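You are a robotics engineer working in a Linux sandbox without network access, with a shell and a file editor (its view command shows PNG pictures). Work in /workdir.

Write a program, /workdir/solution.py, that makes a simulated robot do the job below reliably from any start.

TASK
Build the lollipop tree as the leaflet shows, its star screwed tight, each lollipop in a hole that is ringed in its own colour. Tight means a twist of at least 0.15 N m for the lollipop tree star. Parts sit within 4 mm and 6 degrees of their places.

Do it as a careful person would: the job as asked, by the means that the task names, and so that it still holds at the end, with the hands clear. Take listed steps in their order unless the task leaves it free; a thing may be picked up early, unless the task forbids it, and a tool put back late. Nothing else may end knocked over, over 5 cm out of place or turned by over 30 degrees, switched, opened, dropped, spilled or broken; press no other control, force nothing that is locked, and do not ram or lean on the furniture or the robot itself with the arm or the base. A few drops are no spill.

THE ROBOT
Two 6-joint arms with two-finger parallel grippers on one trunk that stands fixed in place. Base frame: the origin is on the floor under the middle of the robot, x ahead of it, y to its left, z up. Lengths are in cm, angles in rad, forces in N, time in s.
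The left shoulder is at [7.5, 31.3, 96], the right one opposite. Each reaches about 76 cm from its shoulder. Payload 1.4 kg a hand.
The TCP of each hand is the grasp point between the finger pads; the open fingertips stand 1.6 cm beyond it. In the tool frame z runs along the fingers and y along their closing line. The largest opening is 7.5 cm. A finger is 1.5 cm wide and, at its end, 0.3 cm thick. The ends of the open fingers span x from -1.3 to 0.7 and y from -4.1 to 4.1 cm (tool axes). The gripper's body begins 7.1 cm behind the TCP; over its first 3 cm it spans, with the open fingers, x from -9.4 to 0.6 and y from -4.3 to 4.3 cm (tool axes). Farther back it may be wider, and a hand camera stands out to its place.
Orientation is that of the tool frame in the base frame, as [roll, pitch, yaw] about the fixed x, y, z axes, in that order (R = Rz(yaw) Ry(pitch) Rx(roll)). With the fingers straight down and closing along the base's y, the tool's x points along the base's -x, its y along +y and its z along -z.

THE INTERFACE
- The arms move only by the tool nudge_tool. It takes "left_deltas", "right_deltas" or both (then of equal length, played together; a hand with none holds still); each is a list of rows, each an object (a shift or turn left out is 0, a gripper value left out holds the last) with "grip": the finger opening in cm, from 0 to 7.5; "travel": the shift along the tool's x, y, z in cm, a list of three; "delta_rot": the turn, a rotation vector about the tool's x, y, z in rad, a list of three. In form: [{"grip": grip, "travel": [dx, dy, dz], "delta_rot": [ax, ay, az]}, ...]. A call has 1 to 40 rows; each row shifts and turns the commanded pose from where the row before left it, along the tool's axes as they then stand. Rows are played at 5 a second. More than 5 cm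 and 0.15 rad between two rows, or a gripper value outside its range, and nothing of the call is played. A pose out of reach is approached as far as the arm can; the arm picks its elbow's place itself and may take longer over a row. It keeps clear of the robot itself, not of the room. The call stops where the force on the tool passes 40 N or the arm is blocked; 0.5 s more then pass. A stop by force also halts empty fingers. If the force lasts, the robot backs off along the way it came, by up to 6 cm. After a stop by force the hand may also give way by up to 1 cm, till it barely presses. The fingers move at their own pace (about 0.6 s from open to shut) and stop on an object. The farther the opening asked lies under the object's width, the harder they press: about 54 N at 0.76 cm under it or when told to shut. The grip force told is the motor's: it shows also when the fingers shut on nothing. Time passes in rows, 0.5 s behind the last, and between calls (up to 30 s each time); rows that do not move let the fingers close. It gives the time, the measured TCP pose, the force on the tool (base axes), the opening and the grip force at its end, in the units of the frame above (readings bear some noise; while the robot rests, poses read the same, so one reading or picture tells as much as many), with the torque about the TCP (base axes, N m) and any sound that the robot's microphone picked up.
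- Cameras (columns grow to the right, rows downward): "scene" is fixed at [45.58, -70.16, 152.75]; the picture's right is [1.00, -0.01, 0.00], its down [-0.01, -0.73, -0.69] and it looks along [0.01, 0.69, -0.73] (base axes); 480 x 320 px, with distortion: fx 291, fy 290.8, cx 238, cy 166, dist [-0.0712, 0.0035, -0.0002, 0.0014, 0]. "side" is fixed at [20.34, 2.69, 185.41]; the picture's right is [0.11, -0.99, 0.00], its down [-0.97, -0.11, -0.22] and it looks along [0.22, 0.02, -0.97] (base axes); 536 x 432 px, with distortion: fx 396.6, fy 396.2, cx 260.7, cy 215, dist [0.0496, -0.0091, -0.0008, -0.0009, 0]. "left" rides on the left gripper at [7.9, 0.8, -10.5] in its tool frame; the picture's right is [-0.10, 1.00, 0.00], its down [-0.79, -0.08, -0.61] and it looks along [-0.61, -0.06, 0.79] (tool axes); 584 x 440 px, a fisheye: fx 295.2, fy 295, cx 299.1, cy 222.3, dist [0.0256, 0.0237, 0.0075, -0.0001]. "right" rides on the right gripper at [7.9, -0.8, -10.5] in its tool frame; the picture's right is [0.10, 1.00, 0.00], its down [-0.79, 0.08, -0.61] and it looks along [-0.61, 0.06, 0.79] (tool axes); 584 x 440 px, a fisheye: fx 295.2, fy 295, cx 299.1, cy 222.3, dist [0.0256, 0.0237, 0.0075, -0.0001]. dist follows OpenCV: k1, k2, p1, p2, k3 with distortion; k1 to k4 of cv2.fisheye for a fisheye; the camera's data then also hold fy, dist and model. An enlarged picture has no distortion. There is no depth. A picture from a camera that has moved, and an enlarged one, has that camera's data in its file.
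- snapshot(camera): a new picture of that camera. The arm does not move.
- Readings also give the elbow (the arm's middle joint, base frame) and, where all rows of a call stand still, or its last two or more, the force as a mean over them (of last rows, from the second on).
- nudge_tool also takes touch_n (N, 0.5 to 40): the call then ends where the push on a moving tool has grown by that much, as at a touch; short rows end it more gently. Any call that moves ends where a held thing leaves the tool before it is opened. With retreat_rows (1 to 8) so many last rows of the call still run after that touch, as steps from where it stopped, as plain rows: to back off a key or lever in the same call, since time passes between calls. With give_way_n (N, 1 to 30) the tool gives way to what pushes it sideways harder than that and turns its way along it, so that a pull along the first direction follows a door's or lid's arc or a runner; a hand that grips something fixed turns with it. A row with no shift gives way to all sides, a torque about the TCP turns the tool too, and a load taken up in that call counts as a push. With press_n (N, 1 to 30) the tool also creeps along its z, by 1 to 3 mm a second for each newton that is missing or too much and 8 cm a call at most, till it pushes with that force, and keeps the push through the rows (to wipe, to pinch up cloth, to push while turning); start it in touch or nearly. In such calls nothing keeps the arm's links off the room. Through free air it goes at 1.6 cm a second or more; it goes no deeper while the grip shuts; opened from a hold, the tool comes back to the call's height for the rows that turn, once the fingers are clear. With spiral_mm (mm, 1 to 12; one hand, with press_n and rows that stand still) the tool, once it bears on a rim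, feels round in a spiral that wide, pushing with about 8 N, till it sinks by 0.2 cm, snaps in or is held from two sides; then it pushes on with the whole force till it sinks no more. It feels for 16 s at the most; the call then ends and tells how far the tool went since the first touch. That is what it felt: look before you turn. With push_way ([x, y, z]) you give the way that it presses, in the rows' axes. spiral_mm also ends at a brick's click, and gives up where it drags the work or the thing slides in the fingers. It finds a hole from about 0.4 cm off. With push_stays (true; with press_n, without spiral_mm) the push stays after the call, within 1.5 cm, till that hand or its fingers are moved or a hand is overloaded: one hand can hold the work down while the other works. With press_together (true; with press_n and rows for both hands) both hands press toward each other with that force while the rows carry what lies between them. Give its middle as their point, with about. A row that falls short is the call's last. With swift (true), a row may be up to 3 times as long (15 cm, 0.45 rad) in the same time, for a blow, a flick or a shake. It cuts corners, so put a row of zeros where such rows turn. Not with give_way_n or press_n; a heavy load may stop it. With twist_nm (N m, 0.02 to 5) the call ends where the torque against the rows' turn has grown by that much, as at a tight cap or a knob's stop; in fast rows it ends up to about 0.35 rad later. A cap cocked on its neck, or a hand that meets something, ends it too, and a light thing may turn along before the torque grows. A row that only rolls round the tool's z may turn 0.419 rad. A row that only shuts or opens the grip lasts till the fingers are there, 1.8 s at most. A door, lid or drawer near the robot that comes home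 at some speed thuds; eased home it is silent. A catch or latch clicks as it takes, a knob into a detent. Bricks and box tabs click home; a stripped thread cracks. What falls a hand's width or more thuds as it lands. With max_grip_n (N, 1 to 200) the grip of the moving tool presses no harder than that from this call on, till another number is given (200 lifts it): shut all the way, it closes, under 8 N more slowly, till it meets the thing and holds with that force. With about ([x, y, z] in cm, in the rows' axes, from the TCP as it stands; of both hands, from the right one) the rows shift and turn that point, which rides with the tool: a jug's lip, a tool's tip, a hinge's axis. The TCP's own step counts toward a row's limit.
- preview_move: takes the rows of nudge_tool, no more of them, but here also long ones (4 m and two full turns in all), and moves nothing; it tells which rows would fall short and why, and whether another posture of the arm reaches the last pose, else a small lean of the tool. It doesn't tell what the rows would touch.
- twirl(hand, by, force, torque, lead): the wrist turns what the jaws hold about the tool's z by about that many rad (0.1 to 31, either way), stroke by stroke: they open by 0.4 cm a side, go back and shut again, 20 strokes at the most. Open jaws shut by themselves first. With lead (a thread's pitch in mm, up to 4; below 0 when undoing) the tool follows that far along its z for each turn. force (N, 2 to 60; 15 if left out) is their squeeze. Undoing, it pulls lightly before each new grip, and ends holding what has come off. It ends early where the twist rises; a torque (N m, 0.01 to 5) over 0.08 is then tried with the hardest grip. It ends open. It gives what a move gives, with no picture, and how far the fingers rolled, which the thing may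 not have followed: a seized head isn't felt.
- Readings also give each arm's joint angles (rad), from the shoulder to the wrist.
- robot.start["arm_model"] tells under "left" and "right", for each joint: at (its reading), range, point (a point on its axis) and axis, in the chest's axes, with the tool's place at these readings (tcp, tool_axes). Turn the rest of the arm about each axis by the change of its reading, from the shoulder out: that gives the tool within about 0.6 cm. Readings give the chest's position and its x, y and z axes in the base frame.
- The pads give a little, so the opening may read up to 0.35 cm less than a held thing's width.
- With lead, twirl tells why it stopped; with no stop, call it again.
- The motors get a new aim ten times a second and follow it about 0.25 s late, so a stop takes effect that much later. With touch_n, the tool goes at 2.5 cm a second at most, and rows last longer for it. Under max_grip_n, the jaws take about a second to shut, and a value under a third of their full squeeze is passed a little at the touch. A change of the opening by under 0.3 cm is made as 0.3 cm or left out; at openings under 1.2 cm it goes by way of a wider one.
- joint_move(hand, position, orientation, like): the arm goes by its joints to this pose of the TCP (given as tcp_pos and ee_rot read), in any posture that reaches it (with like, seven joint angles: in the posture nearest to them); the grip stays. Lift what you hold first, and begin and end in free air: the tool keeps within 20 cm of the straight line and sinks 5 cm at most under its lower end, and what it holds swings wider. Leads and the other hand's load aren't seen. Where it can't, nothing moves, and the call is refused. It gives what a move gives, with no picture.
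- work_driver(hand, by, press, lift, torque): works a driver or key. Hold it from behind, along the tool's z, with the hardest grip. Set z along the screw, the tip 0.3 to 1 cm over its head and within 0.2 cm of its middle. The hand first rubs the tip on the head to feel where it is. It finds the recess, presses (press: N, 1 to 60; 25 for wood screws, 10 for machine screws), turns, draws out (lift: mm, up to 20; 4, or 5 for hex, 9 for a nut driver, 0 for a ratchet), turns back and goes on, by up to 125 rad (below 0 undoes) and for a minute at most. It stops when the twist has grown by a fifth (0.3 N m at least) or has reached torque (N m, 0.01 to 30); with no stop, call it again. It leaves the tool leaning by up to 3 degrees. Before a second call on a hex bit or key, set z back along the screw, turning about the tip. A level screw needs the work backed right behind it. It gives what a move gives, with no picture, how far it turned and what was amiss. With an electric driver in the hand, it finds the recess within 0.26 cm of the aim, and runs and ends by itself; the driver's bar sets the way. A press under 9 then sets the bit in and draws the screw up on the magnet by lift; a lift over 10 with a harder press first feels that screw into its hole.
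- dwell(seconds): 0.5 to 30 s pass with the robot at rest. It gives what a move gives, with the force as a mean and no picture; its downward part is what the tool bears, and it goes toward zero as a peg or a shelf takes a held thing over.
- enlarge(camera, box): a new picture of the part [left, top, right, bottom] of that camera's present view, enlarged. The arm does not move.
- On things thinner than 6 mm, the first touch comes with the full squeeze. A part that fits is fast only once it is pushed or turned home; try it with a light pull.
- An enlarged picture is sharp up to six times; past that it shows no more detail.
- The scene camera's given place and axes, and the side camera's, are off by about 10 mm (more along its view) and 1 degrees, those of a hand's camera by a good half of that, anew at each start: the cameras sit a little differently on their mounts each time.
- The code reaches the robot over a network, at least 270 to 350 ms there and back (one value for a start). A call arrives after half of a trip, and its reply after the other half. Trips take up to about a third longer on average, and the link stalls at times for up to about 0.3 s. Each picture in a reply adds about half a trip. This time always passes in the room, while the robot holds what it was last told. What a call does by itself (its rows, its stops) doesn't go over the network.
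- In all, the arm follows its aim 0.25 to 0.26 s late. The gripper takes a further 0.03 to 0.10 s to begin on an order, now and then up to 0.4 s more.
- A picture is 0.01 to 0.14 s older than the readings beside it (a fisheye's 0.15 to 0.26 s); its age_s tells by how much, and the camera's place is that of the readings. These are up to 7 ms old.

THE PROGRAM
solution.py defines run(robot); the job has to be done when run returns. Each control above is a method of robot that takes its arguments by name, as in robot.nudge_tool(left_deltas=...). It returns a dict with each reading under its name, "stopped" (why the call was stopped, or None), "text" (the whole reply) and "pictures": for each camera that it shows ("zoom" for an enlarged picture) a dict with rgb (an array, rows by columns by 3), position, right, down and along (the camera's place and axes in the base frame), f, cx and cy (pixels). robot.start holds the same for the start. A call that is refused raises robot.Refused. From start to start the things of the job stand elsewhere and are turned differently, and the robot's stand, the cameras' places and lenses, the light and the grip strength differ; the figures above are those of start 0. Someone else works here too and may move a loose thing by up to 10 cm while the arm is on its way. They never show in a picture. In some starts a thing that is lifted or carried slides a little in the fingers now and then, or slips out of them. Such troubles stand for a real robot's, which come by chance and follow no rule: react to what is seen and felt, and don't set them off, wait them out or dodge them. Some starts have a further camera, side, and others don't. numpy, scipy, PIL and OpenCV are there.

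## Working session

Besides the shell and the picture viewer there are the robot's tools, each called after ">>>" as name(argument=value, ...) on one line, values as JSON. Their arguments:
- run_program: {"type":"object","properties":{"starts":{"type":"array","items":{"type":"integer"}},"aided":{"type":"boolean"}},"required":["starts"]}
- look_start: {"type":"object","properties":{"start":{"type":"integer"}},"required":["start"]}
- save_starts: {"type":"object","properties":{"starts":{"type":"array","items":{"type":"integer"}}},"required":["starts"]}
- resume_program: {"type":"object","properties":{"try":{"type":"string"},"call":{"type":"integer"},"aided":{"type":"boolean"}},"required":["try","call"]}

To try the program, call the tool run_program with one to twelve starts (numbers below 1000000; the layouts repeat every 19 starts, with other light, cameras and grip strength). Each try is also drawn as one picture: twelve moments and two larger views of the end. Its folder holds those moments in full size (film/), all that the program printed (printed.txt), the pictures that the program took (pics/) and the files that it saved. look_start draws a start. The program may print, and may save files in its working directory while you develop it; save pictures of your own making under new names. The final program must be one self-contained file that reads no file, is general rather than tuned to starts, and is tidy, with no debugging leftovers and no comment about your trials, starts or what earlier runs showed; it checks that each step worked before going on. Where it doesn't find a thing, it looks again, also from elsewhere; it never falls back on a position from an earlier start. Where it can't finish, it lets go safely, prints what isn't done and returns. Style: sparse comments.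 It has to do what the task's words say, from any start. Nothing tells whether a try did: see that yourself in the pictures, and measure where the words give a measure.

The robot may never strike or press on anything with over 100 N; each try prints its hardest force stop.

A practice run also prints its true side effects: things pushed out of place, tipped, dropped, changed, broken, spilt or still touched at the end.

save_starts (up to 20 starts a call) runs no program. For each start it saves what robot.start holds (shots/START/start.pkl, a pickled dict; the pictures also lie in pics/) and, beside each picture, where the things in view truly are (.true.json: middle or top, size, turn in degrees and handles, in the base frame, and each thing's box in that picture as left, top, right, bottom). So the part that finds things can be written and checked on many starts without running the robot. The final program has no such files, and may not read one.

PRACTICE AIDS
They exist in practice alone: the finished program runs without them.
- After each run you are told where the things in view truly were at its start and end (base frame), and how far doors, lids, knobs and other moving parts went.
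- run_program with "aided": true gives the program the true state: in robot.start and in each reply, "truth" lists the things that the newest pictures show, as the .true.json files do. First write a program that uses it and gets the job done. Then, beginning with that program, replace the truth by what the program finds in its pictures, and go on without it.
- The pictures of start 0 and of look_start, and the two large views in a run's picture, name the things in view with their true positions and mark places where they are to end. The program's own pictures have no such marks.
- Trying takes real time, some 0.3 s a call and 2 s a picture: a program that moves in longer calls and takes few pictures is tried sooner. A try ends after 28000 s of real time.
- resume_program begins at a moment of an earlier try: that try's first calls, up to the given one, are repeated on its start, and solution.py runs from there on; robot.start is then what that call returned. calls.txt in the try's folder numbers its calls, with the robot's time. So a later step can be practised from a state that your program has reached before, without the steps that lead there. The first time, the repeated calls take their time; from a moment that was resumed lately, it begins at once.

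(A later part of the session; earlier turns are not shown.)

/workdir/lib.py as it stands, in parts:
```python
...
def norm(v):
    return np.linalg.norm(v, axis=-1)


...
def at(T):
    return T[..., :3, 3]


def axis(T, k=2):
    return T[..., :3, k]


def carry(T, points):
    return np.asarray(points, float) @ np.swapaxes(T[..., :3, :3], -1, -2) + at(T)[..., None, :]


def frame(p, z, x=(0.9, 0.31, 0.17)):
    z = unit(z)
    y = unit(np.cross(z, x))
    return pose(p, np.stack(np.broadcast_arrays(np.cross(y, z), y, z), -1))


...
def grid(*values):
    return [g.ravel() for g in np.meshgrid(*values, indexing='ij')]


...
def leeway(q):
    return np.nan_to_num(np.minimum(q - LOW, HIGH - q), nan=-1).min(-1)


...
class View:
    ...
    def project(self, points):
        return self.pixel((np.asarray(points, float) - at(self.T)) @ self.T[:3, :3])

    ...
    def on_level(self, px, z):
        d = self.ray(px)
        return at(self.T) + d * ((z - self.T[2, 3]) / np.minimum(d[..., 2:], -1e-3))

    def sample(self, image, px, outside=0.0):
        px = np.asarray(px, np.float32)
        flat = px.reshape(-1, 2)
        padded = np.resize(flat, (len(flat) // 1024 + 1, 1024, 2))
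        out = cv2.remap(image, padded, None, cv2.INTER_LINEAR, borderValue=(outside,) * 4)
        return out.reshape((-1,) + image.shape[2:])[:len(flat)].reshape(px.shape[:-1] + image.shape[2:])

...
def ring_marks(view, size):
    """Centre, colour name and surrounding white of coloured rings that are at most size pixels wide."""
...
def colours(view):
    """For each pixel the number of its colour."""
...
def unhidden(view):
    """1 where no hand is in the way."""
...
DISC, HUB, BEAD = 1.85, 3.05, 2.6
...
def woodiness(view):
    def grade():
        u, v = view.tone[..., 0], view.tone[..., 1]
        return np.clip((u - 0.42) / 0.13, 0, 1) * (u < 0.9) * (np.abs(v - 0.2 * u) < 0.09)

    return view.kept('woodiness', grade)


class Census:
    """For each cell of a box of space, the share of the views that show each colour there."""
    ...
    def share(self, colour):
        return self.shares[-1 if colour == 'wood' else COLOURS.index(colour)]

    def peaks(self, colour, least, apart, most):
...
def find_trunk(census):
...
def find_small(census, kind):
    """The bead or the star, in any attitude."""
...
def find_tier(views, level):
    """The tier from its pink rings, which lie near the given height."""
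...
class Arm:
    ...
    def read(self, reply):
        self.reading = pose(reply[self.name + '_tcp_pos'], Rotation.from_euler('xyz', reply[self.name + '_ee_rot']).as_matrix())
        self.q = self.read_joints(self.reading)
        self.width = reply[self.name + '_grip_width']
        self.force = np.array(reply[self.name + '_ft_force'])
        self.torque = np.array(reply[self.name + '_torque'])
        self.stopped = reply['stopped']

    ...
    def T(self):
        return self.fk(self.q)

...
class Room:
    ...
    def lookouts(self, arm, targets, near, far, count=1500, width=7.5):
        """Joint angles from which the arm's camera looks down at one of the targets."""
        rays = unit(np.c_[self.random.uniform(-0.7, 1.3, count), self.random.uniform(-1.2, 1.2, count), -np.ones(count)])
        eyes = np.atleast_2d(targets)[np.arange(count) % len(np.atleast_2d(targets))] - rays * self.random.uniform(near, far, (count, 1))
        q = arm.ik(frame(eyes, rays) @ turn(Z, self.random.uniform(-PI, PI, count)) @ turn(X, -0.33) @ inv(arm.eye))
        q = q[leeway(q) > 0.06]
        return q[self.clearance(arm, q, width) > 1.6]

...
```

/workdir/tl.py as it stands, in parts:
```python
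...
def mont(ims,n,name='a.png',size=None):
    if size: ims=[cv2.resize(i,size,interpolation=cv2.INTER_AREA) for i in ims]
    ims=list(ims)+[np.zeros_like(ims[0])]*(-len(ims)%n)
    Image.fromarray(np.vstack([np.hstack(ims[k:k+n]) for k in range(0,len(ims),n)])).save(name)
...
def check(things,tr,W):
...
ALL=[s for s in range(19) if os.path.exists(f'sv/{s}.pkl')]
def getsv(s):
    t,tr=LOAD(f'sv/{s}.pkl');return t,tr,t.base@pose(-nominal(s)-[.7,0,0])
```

View /workdir/a.png

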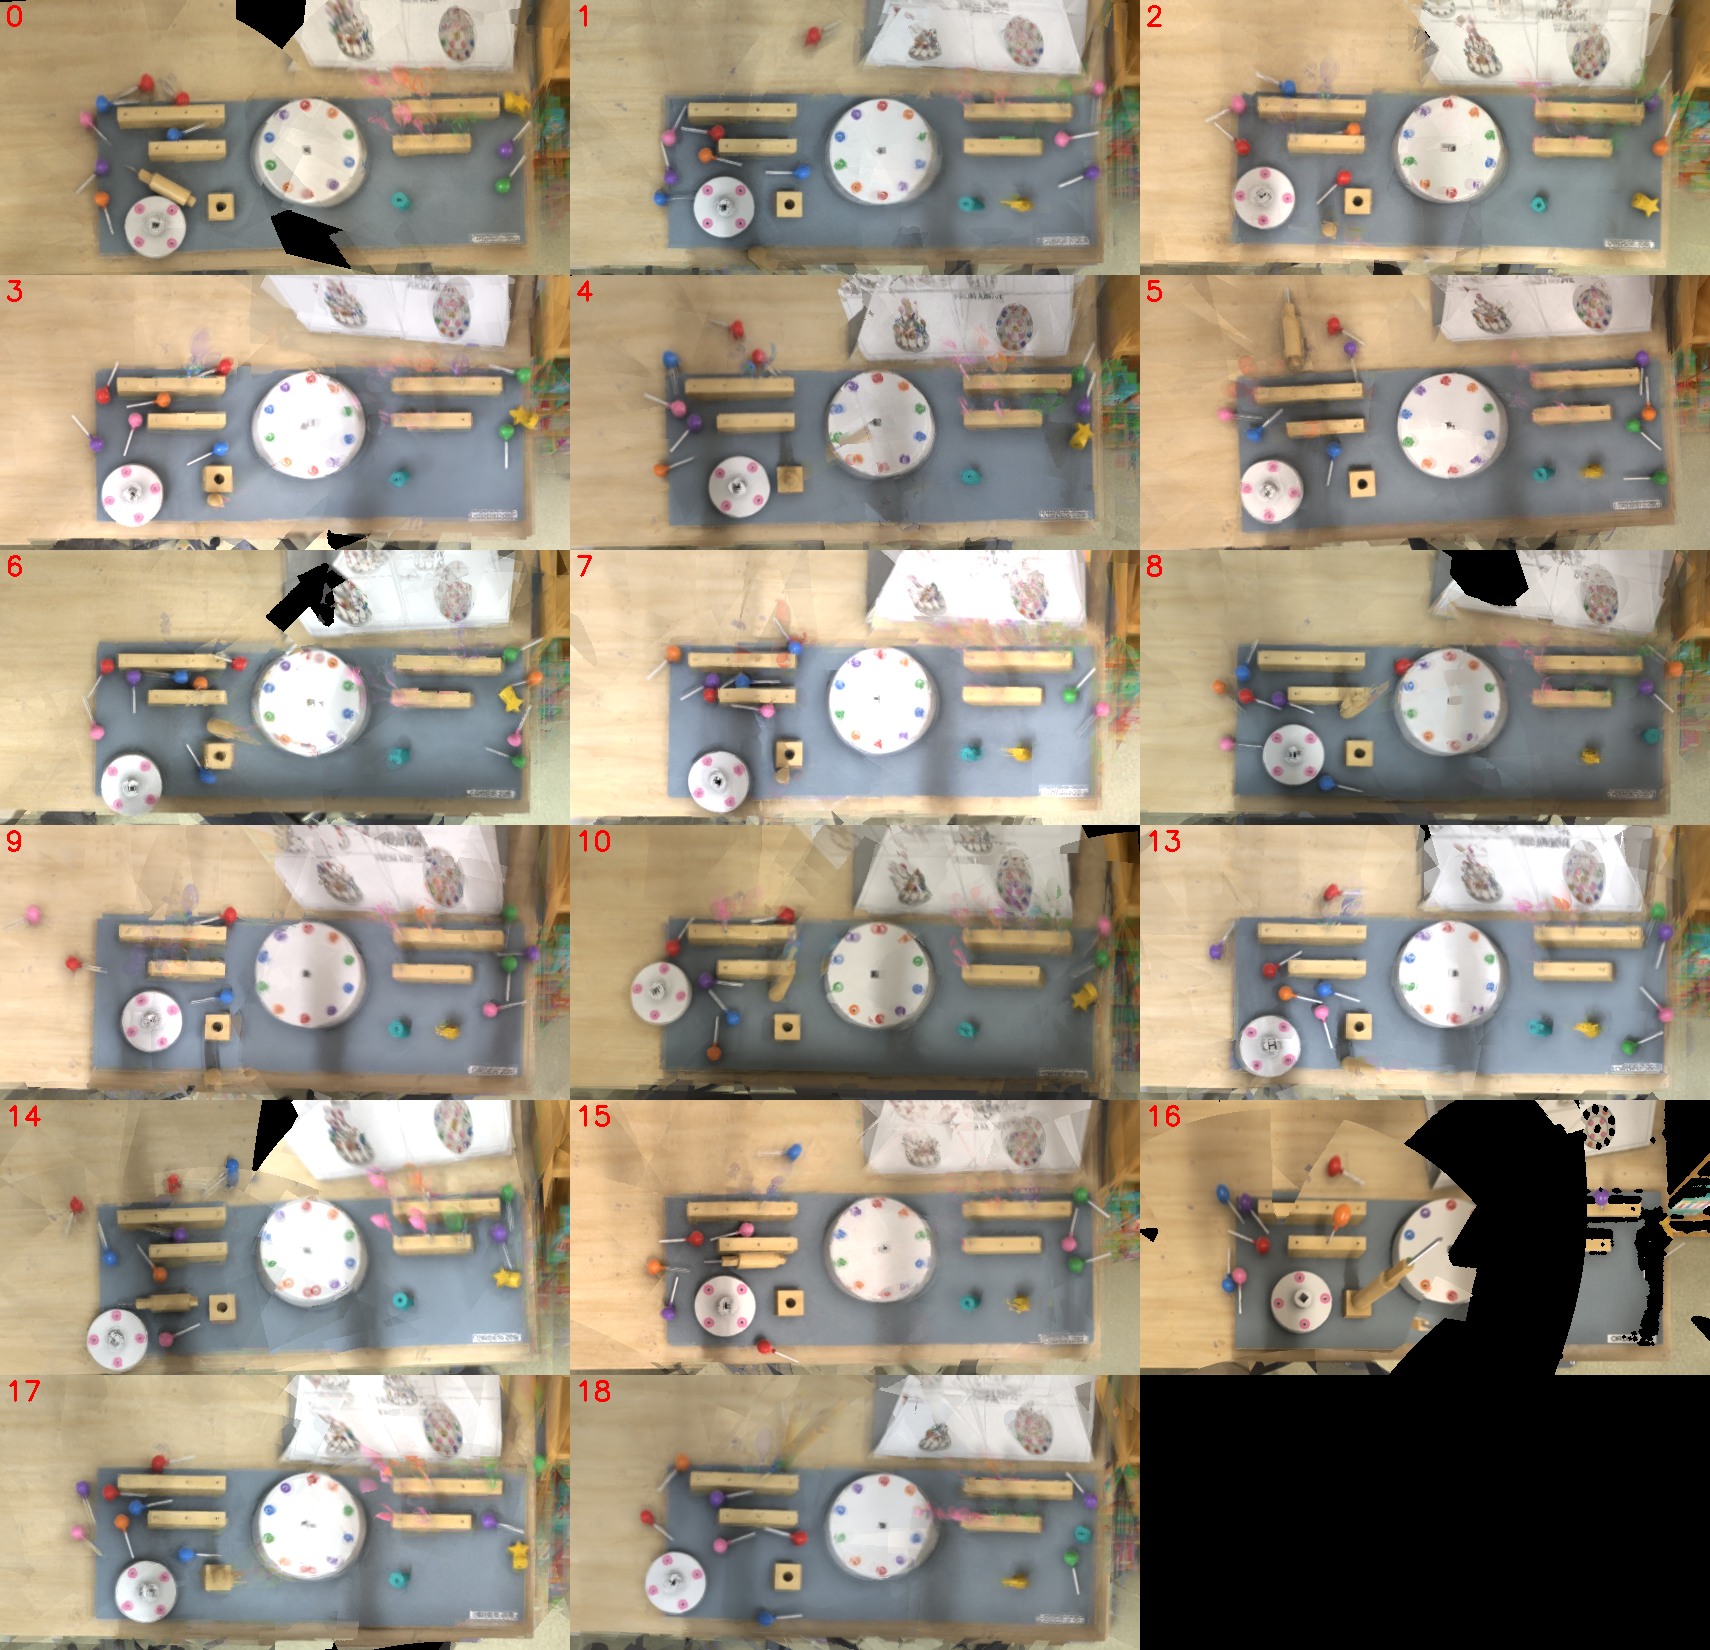

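```bash
cd /workdir && cat > t.py <<'E'
exec(open('tl.py').read())
t,tr,W=getsv(16)
for v in t.views[-17:]: print(v.arm.name,at(v.T),axis(v.T),v.q)
print([a.white for a in t.arms],[unhidden(a.lens).mean() for a in t.arms],[at(a.lens.T) for a in t.arms])
E
python t.py; tail -5 runs/015_start11/calls.txt | cut -c1-600
```

```text
right [ 28.62 -10.83 114.09] [ 0.07  0.29 -0.95] [ 1.16 -0.3   2.33  0.5  -0.53 -1.99]
left [ 18.77  37.5  106.24] [ 0.73  0.22 -0.65] [ 0.39 -0.13  1.92  1.13  0.04  0.05]
left [ 40.47  27.75 110.54] [ 0.05 -0.18 -0.98] [-0.45  0.38  1.52  1.3   0.46  1.11]
left [ 43.18  50.15 111.9 ] [-0.13  0.15 -0.98] [ 0.84  0.48  1.31  1.33 -0.5  -1.71]
left [ 3.99 50.88 96.18] [ 0.66  0.18 -0.73] [ 1.81  0.85  1.76  1.44 -0.85  0.12]
left [ 19.02  37.83 106.1 ] [ 0.73  0.22 -0.65] [ 0.4  -0.12  1.91  1.13  0.04  0.06]
left [ 19.05  37.75 106.09] [ 0.73  0.22 -0.65] [ 0.39 -0.12  1.91  1.13  0.04  0.06]
left [ 19.05  37.75 106.09] [ 0.73  0.22 -0.65] [ 0.39 -0.12  1.91  1.13  0.04  0.06]
left [ 19.05  37.75 106.09] [ 0.73  0.22 -0.65] [ 0.39 -0.12  1.91  1.13  0.04  0.06]
right [ 40.85 -27.89 109.89] [-0.02 -0.6  -0.8 ] [-0.35  0.24  1.54  1.31  0.06  1.42]
right [ 40.87 -27.86 109.86] [-0.02 -0.6  -0.8 ] [-0.35  0.24  1.54  1.31  0.06  1.42]
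right [ 40.88 -27.86 109.86] [-0.02 -0.6  -0.8 ] [-0.35  0.24  1.54  1.31  0.06  1.42]
right [ 40.88 -27.86 109.86] [-0.02 -0.6  -0.8 ] [-0.35  0.24  1.54  1.31  0.06  1.42]
right [ 40.89 -27.94 109.83] [-0.03 -0.59 -0.81] [-0.35  0.24  1.54  1.31  0.06  1.42]
right [ 40.9  -27.93 109.83] [-0.03 -0.59 -0.81] [-0.35  0.24  1.54  1.31  0.06  1.42]
right [ 40.9  -27.93 109.83] [-0.03 -0.59 -0.81] [-0.35  0.24  1.54  1.31  0.06  1.42]
right [ 40.9  -27.93 109.83] [-0.03 -0.59 -0.81] [-0.35  0.24  1.54  1.31  0.06  1.42]
[array([179.31, 164.2 , 146.52], dtype=float32), array([171.29, 163.21, 147.98], dtype=float32)] [np.float32(0.82530355), np.float32(0.87436175)] [array([ 21.73,  16.03, 107.72]), array([ 20.51, -43.34, 107.3 ])]
55 124.0 s nudge_tool
56 124.3 s snapshot
57 126.8 s nudge_tool
58 127.9 s nudge_tool
59 128.9 s nudge_tool
```

```bash
cd /workdir && cat > t.py <<'E'
exec(open('tl.py').read())
for s in ALL:
    t,tr,W=getsv(s)
    bad=[k for k,v in enumerate(t.views) if not np.isfinite(v.T).all()]
    print(s,len(t.views),bad, [round(float(leeway(v.q)),2) for v in t.views if leeway(v.q)<.02])
t,tr,W=getsv(16)
a=t.arms[0];x,y,z=at(t.base)
xs, ys = grid(x + np.arange(-17, 17, 3), y + a.side * np.arange(16, 47, 3));P=np.c_[xs,ys,0*xs+77]
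q=t.lookouts(a,P,22,36,2500);print(len(q), t.fixtures[0].T[:3,3],t.fixtures[0].half)
print(z,t.mat,[a.error for a in t.arms])
E
python t.py
```

```text
0 36 [] []
1 35 [] []
2 35 [] []
3 35 [] []
4 35 [] []
5 36 [] []
6 35 [] []
7 36 [] []
8 36 [] []
9 35 [] []
10 35 [] []
13 35 [] []
14 37 [] []
15 35 [] []
16 36 [] []
17 35 [] []
18 35 [] []
9 [69.    0.   47.12] [51.   90.   47.12]
76.88369489400527 74.58369489400528 [array([-0.  , -0.  , -0.  ,  0.01,  0.04,  0.06, -0.24, -0.24,  0.44, -0.01, -0.  ,  0.01,  0.  , -0.25, -0.43]), array([ 0.01,  0.01,  0.02, -0.02, -0.02,  0.01,  0.71, -0.31, -1.47, -0.  , -0.  , -0.  , -0.  ,  0.25,  0.43])]
```

```bash
cd /workdir && cat > t.py <<'E'
exec(open('tl.py').read())
for s in ALL[int(sys.argv[1])::2]:
    t,tr,W=getsv(s);x,y,z=at(t.base);t0=time.time()
    c=Census(t.views,[x-24,y-46,t.table],[x+30,y+60,t.table+14]);t1=time.time()
    th=[find_trunk(c)];t2=time.time();th+=[find_tier(t.views,t.mat+DISC),find_small(c,'bead'),find_small(c,'star')];t3=time.time()
    print(s,round(t1-t0),round(t2-t1),round(t3-t2))
    check(th,[x for x in tr if 'ball' not in x['name']],W)
E
(python t.py 0 > o0.txt &  python t.py 1 > o1.txt; wait); cat o0.txt o1.txt | grep -v 'unmatched \[\]'
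```

```text
0 11 4 12
  MISSING
   bead [ 38.09 -16.15  75.43] err [ 0.09 -0.15 -0.77] tilt 176 0 q 0.56 
  MISSING
  unmatched [('lollipop tree upper tier', [34.3, 33.2, 76.4])]
2 11 4 11
   trunk [37.42 20.66 77.35] err None tilt 178 [] q 0.5 
  MISSING
  unmatched [('lollipop tree trunk', [37.3, 20.5, 82.9])]
4 8 4 12
  MISSING
   bead [ 37.83 -16.08  75.71] err [-0.17 -0.08 -0.49] tilt 178 0 q 0.55 
  MISSING
  unmatched [('lollipop tree trunk', [38.0, 20.0, 83.0])]
6 7 2 10
   trunk [33.99 25.88 78.09] err None tilt 179 [] q 0.58 
   tier [21.4  42.29 76.8 ] err [-0.7  -0.01  0.4 ] tilt 9 0 q 1 
  MISSING
  unmatched [('lollipop tree trunk', [33.9, 25.9, 82.9])]
8 8 4 10
   trunk [36.67 22.36 77.8 ] err None tilt 179 [] q 0.43 
  MISSING
  unmatched [('lollipop tree trunk', [36.4, 22.4, 82.9])]
10 7 4 10
  MISSING
14 6 4 10
   bead [ 38.25 -10.99  75.83] err [ 0.25  0.01 -0.37] tilt 179 0 q 0.6 
  MISSING
16 9 3 13
  MISSING
   bead [ 33.29 -16.1   76.19] err [ 0.29 -0.1  -0.01] tilt 180 0 q 0.82 
   star [ 48.2  -41.7   75.41] err None tilt 51 [] q 0.51 
  unmatched [('lollipop tree trunk', [33.0, 20.0, 83.0])]
18 4 4 9
  MISSING
1 10 3 13
   star [ 32.86 -21.13  77.22] err None tilt 1 [] q 0.51 
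3 11 3 8
  MISSING
5 8 4 14
  MISSING
  MISSING
   bead [ 33.27 -11.04  76.03] err [ 0.27 -0.04 -0.17] tilt 180 0 q 0.69 
  MISSING
  unmatched [('lollipop tree trunk', [65.4, 37.8, 75.5]), ('lollipop tree upper tier', [32.7, 43.0, 76.4])]
7 7 3 11
   star [ 38.24 -21.19  77.31] err None tilt 0 [] q 0.77 
9 7 3 9
  MISSING
   star [ 32.85 -26.79  78.41] err None tilt 4 [] q 0.34 
  unmatched [('lollipop tree upper tier', [34.0, 33.2, 76.4])]
13 7 3 9
   bead [ 38.21 -16.02  76.25] err [ 0.21 -0.02  0.05] tilt 179 0 q 0.69 
   star [ 38.16 -26.23  77.49] err None tilt 7 [] q 0.49 
15 7 5 12
  MISSING
   star [ 37.97 -26.13  76.98] err None tilt 4 [] q 0.39 
  unmatched [('lollipop tree trunk', [46.5, 29.1, 76.3])]
17 8 3 10
  MISSING
  MISSING
  MISSING
  unmatched [('lollipop tree trunk', [33.0, 25.0, 83.0]), ('lollipop tree upper tier', [30.2, 39.4, 76.4])]
```

```bash
cd /workdir && cat >> tl.py <<'E'
PAL=np.array([(220,30,30),(255,140,0),(0,180,0),(30,60,255),(140,50,200),(255,150,200),(0,200,200),(255,255,0),(170,120,50),(220,190,140),(255,255,255),(90,110,130),(140,140,140),(30,30,30),(90,50,10),(0,0,0)],np.uint8)
def crop(v,p,r,im=None,n=200):
    E=frame(at(v.T),p-at(v.T),axis(v.T,0));d=norm(p-at(v.T));g=np.linspace(-r,r,n)
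    px=v.project(carry(E,np.stack([*np.meshgrid(g,g),np.full((n,n),d)],-1)))
    return v.sample(v.rgb if im is None else im,px)
def nearest(vs,p,k):
    ok=[v for v in vs if v.sample(unhidden(v),v.project(p[None]))[0]>.5 and (p-at(v.T))@axis(v.T)>0]
    return sorted(ok,key=lambda v:norm(at(v.T)-p))[:k]
def tpos(tr,W,name): return [carry(W,[x['centre']])[0] for x in tr if name in x['name']]
E
cat > t.py <<'E'
exec(open('tl.py').read())
ims=[]
for s,name in (0,'tier'),(5,'tier'),(4,'trunk'),(5,'trunk'),(15,'trunk'),(2,'trunk'):
    t,tr,W=getsv(s);p=tpos(tr,W,name)[0]
    for v in nearest(t.views,p,4):
        ims+=[crop(v,p,9),crop(v,p,9,PAL[colours(v).astype(int)] if name=='tier' else np.repeat((woodiness(v)*255).astype(np.uint8)[...,None],3,-1))]
    if name=='tier':
        for v in nearest(t.views,p,4): print(s,[(m[0].round(),min(m[1],key=m[1].get)) for m in ring_marks(v,37) if norm(v.on_level(m[0],t.mat+DISC)-p)<7])
mont(ims,8)
E
python t.py
```

```text
0 [(array([199.,  40.]), 'pink')]
0 [(array([316.,  42.]), 'pink'), (array([366.,  77.]), 'pink'), (array([281.,  92.]), 'pink'), (array([372., 126.]), 'orange')]
0 [(array([14., 64.]), 'pink'), (array([35., 89.]), 'blue')]
0 [(array([281.,  17.]), 'pink'), (array([359.,  46.]), 'pink'), (array([308.,  69.]), 'pink')]
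5 [(array([201.,  66.]), 'pink'), (array([266.,  74.]), 'pink'), (array([196., 125.]), 'pink'), (array([256., 132.]), 'pink')]
5 [(array([321.,  76.]), 'pink'), (array([358., 124.]), 'blue'), (array([271., 111.]), 'pink'), (array([351., 123.]), 'pink'), (array([273., 159.]), 'blue'), (array([304., 154.]), 'pink')]
5 [(array([443.,  41.]), 'pink'), (array([525.,  60.]), 'pink'), (array([517.,  99.]), 'blue'), (array([474.,  91.]), 'pink')]
5 [(array([472., 150.]), 'pink'), (array([421., 154.]), 'pink'), (array([472., 196.]), 'blue'), (array([468., 195.]), 'pink'), (array([422., 200.]), 'pink')]
```

View /workdir/a.png

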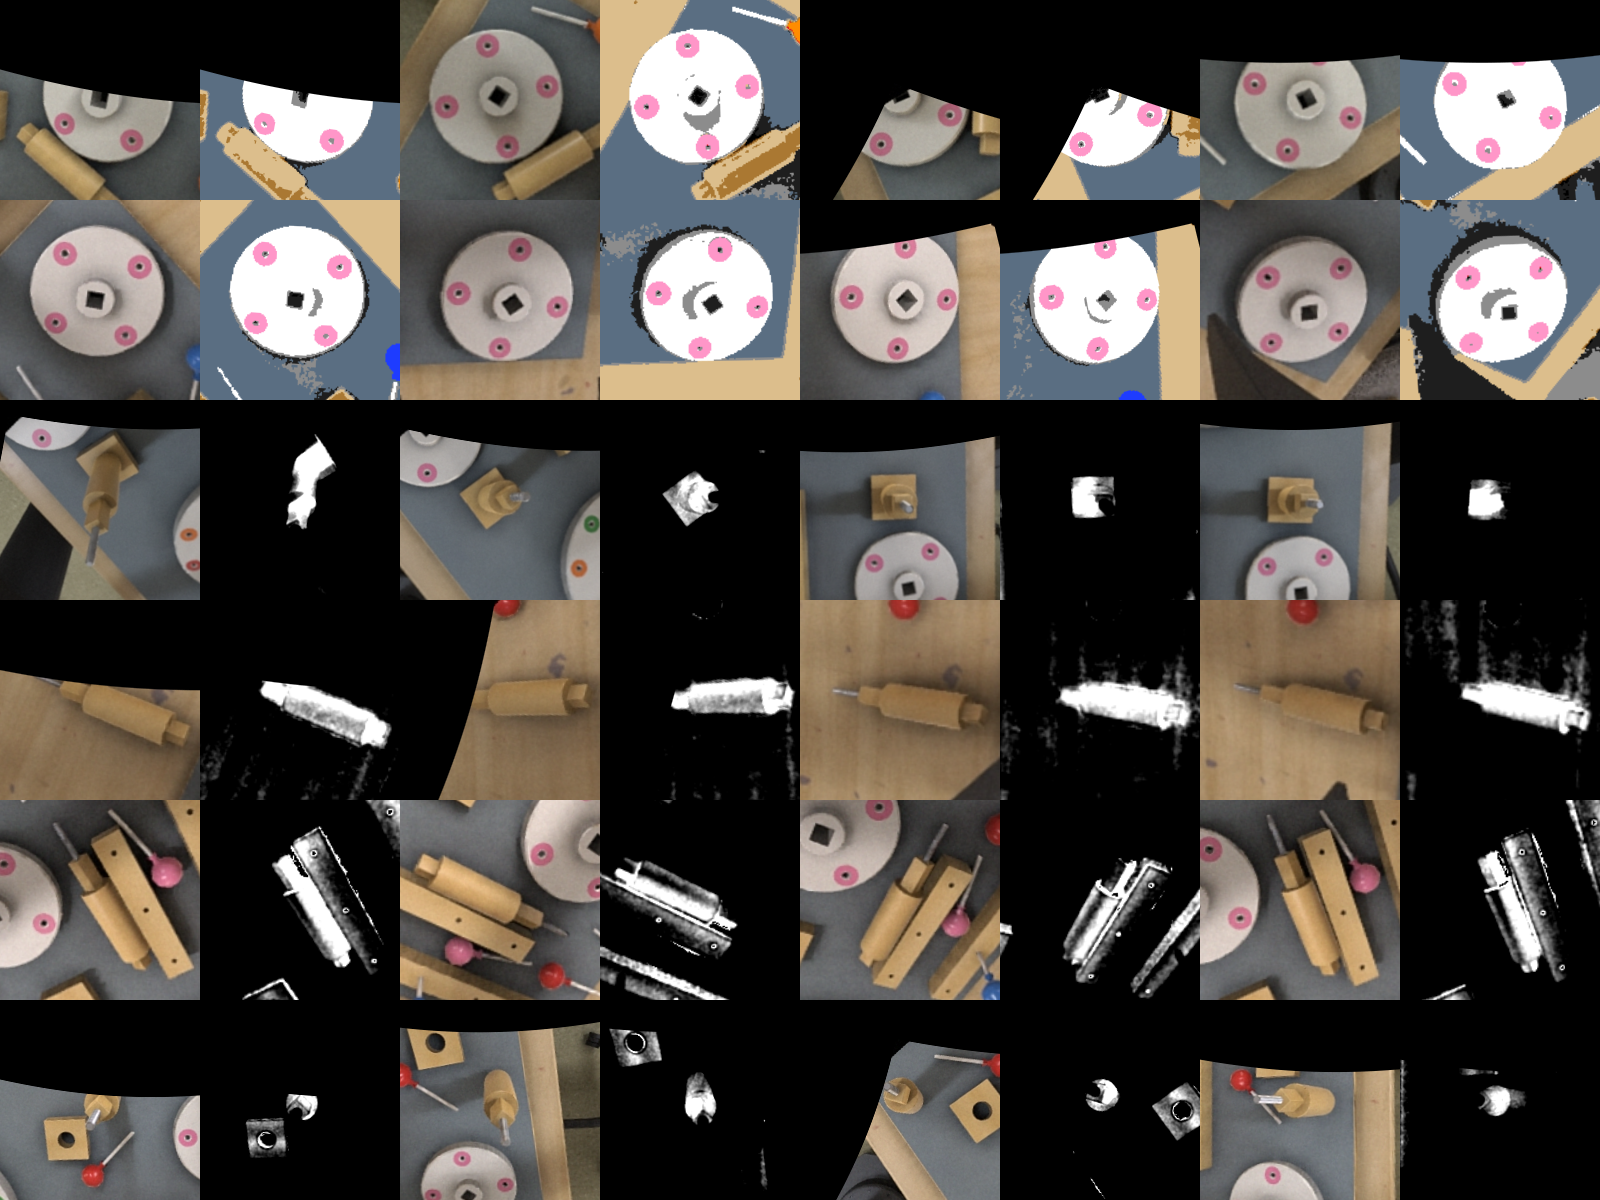

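```bash
cd /workdir && cat > t.py <<'E'
exec(open('tl.py').read())
OFF='2'
ims=[]
for s in 2,3,14,5,18,17:
    t,tr,W=getsv(s);x,y,z=at(t.base)
    c=Census(t.views,[x-24,y-46,t.table],[x+16,y-10,t.table+7]);P=c.peaks('yellow',.2,4,3);print(s,[p-at(t.base) for p in P],c.share('yellow').max())
    if s in(2,5): th=find_small(c,'star')
    for v in nearest(t.views,P[0],4):
        ims+=[crop(v,P[0],5),crop(v,P[0],5,PAL[colours(v).astype(int)])]
        if v is nearest(t.views,P[0],4)[0]:print(np.percentile(crop(v,P[0],1,v.tone).reshape(-1,3),[10,50,90],axis=0).T.ravel())
mont(ims,8)
E
python t.py
```

```text
2 [array([-10.8, -39.4,  -2. ])] 0.95238096
      guess star [ 43.09 -42.79  76.32] [ 0.22 -0.31 -0.93] 0.23
      guess star [ 42.87 -43.37  75.57] [0.12 0.29 0.95] 0.19
      guess star [ 42.86 -43.38  75.59] [0.11 0.28 0.95] 0.21
[ 1.17  1.31  1.52  0.4   0.46  0.53 -0.84 -0.63 -0.55]
3 [array([  1.8, -42.4,  -1.4])] 0.93333334
[ 1.06  1.42  1.45  0.37  0.51  0.52 -0.7  -0.62 -0.54]
14 [array([ -5.4, -39.4,  -2. ])] 0.9411765
[ 1.11  1.19  1.23  0.39  0.43  0.44 -0.89 -0.64 -0.61]
5 [array([ -9.6, -28.6,  -0.8])] 0.9655172
      guess star [ 33.77 -19.19  77.71] [-0.28  0.15 -0.95] 0.14
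      guess star [ 33.56 -19.18  77.28] [-0.22 -0.12 -0.97] 0.16
      guess star [ 33.67 -19.26  78.06] [-0.35 -0.1  -0.93] 0.19
[ 0.44  1.09  1.33  0.15  0.38  0.49 -0.85 -0.54 -0.39]
18 [array([-11.4, -28. ,  -0.2])] 0.9677419
[ 0.98  1.25  1.43  0.29  0.42  0.51 -1.43 -0.62 -0.46]
17 [array([ -5.4, -41.8,  -2. ])] 0.9411765
[ 1.14  1.35  1.4   0.4   0.48  0.5  -0.77 -0.64 -0.59]
```

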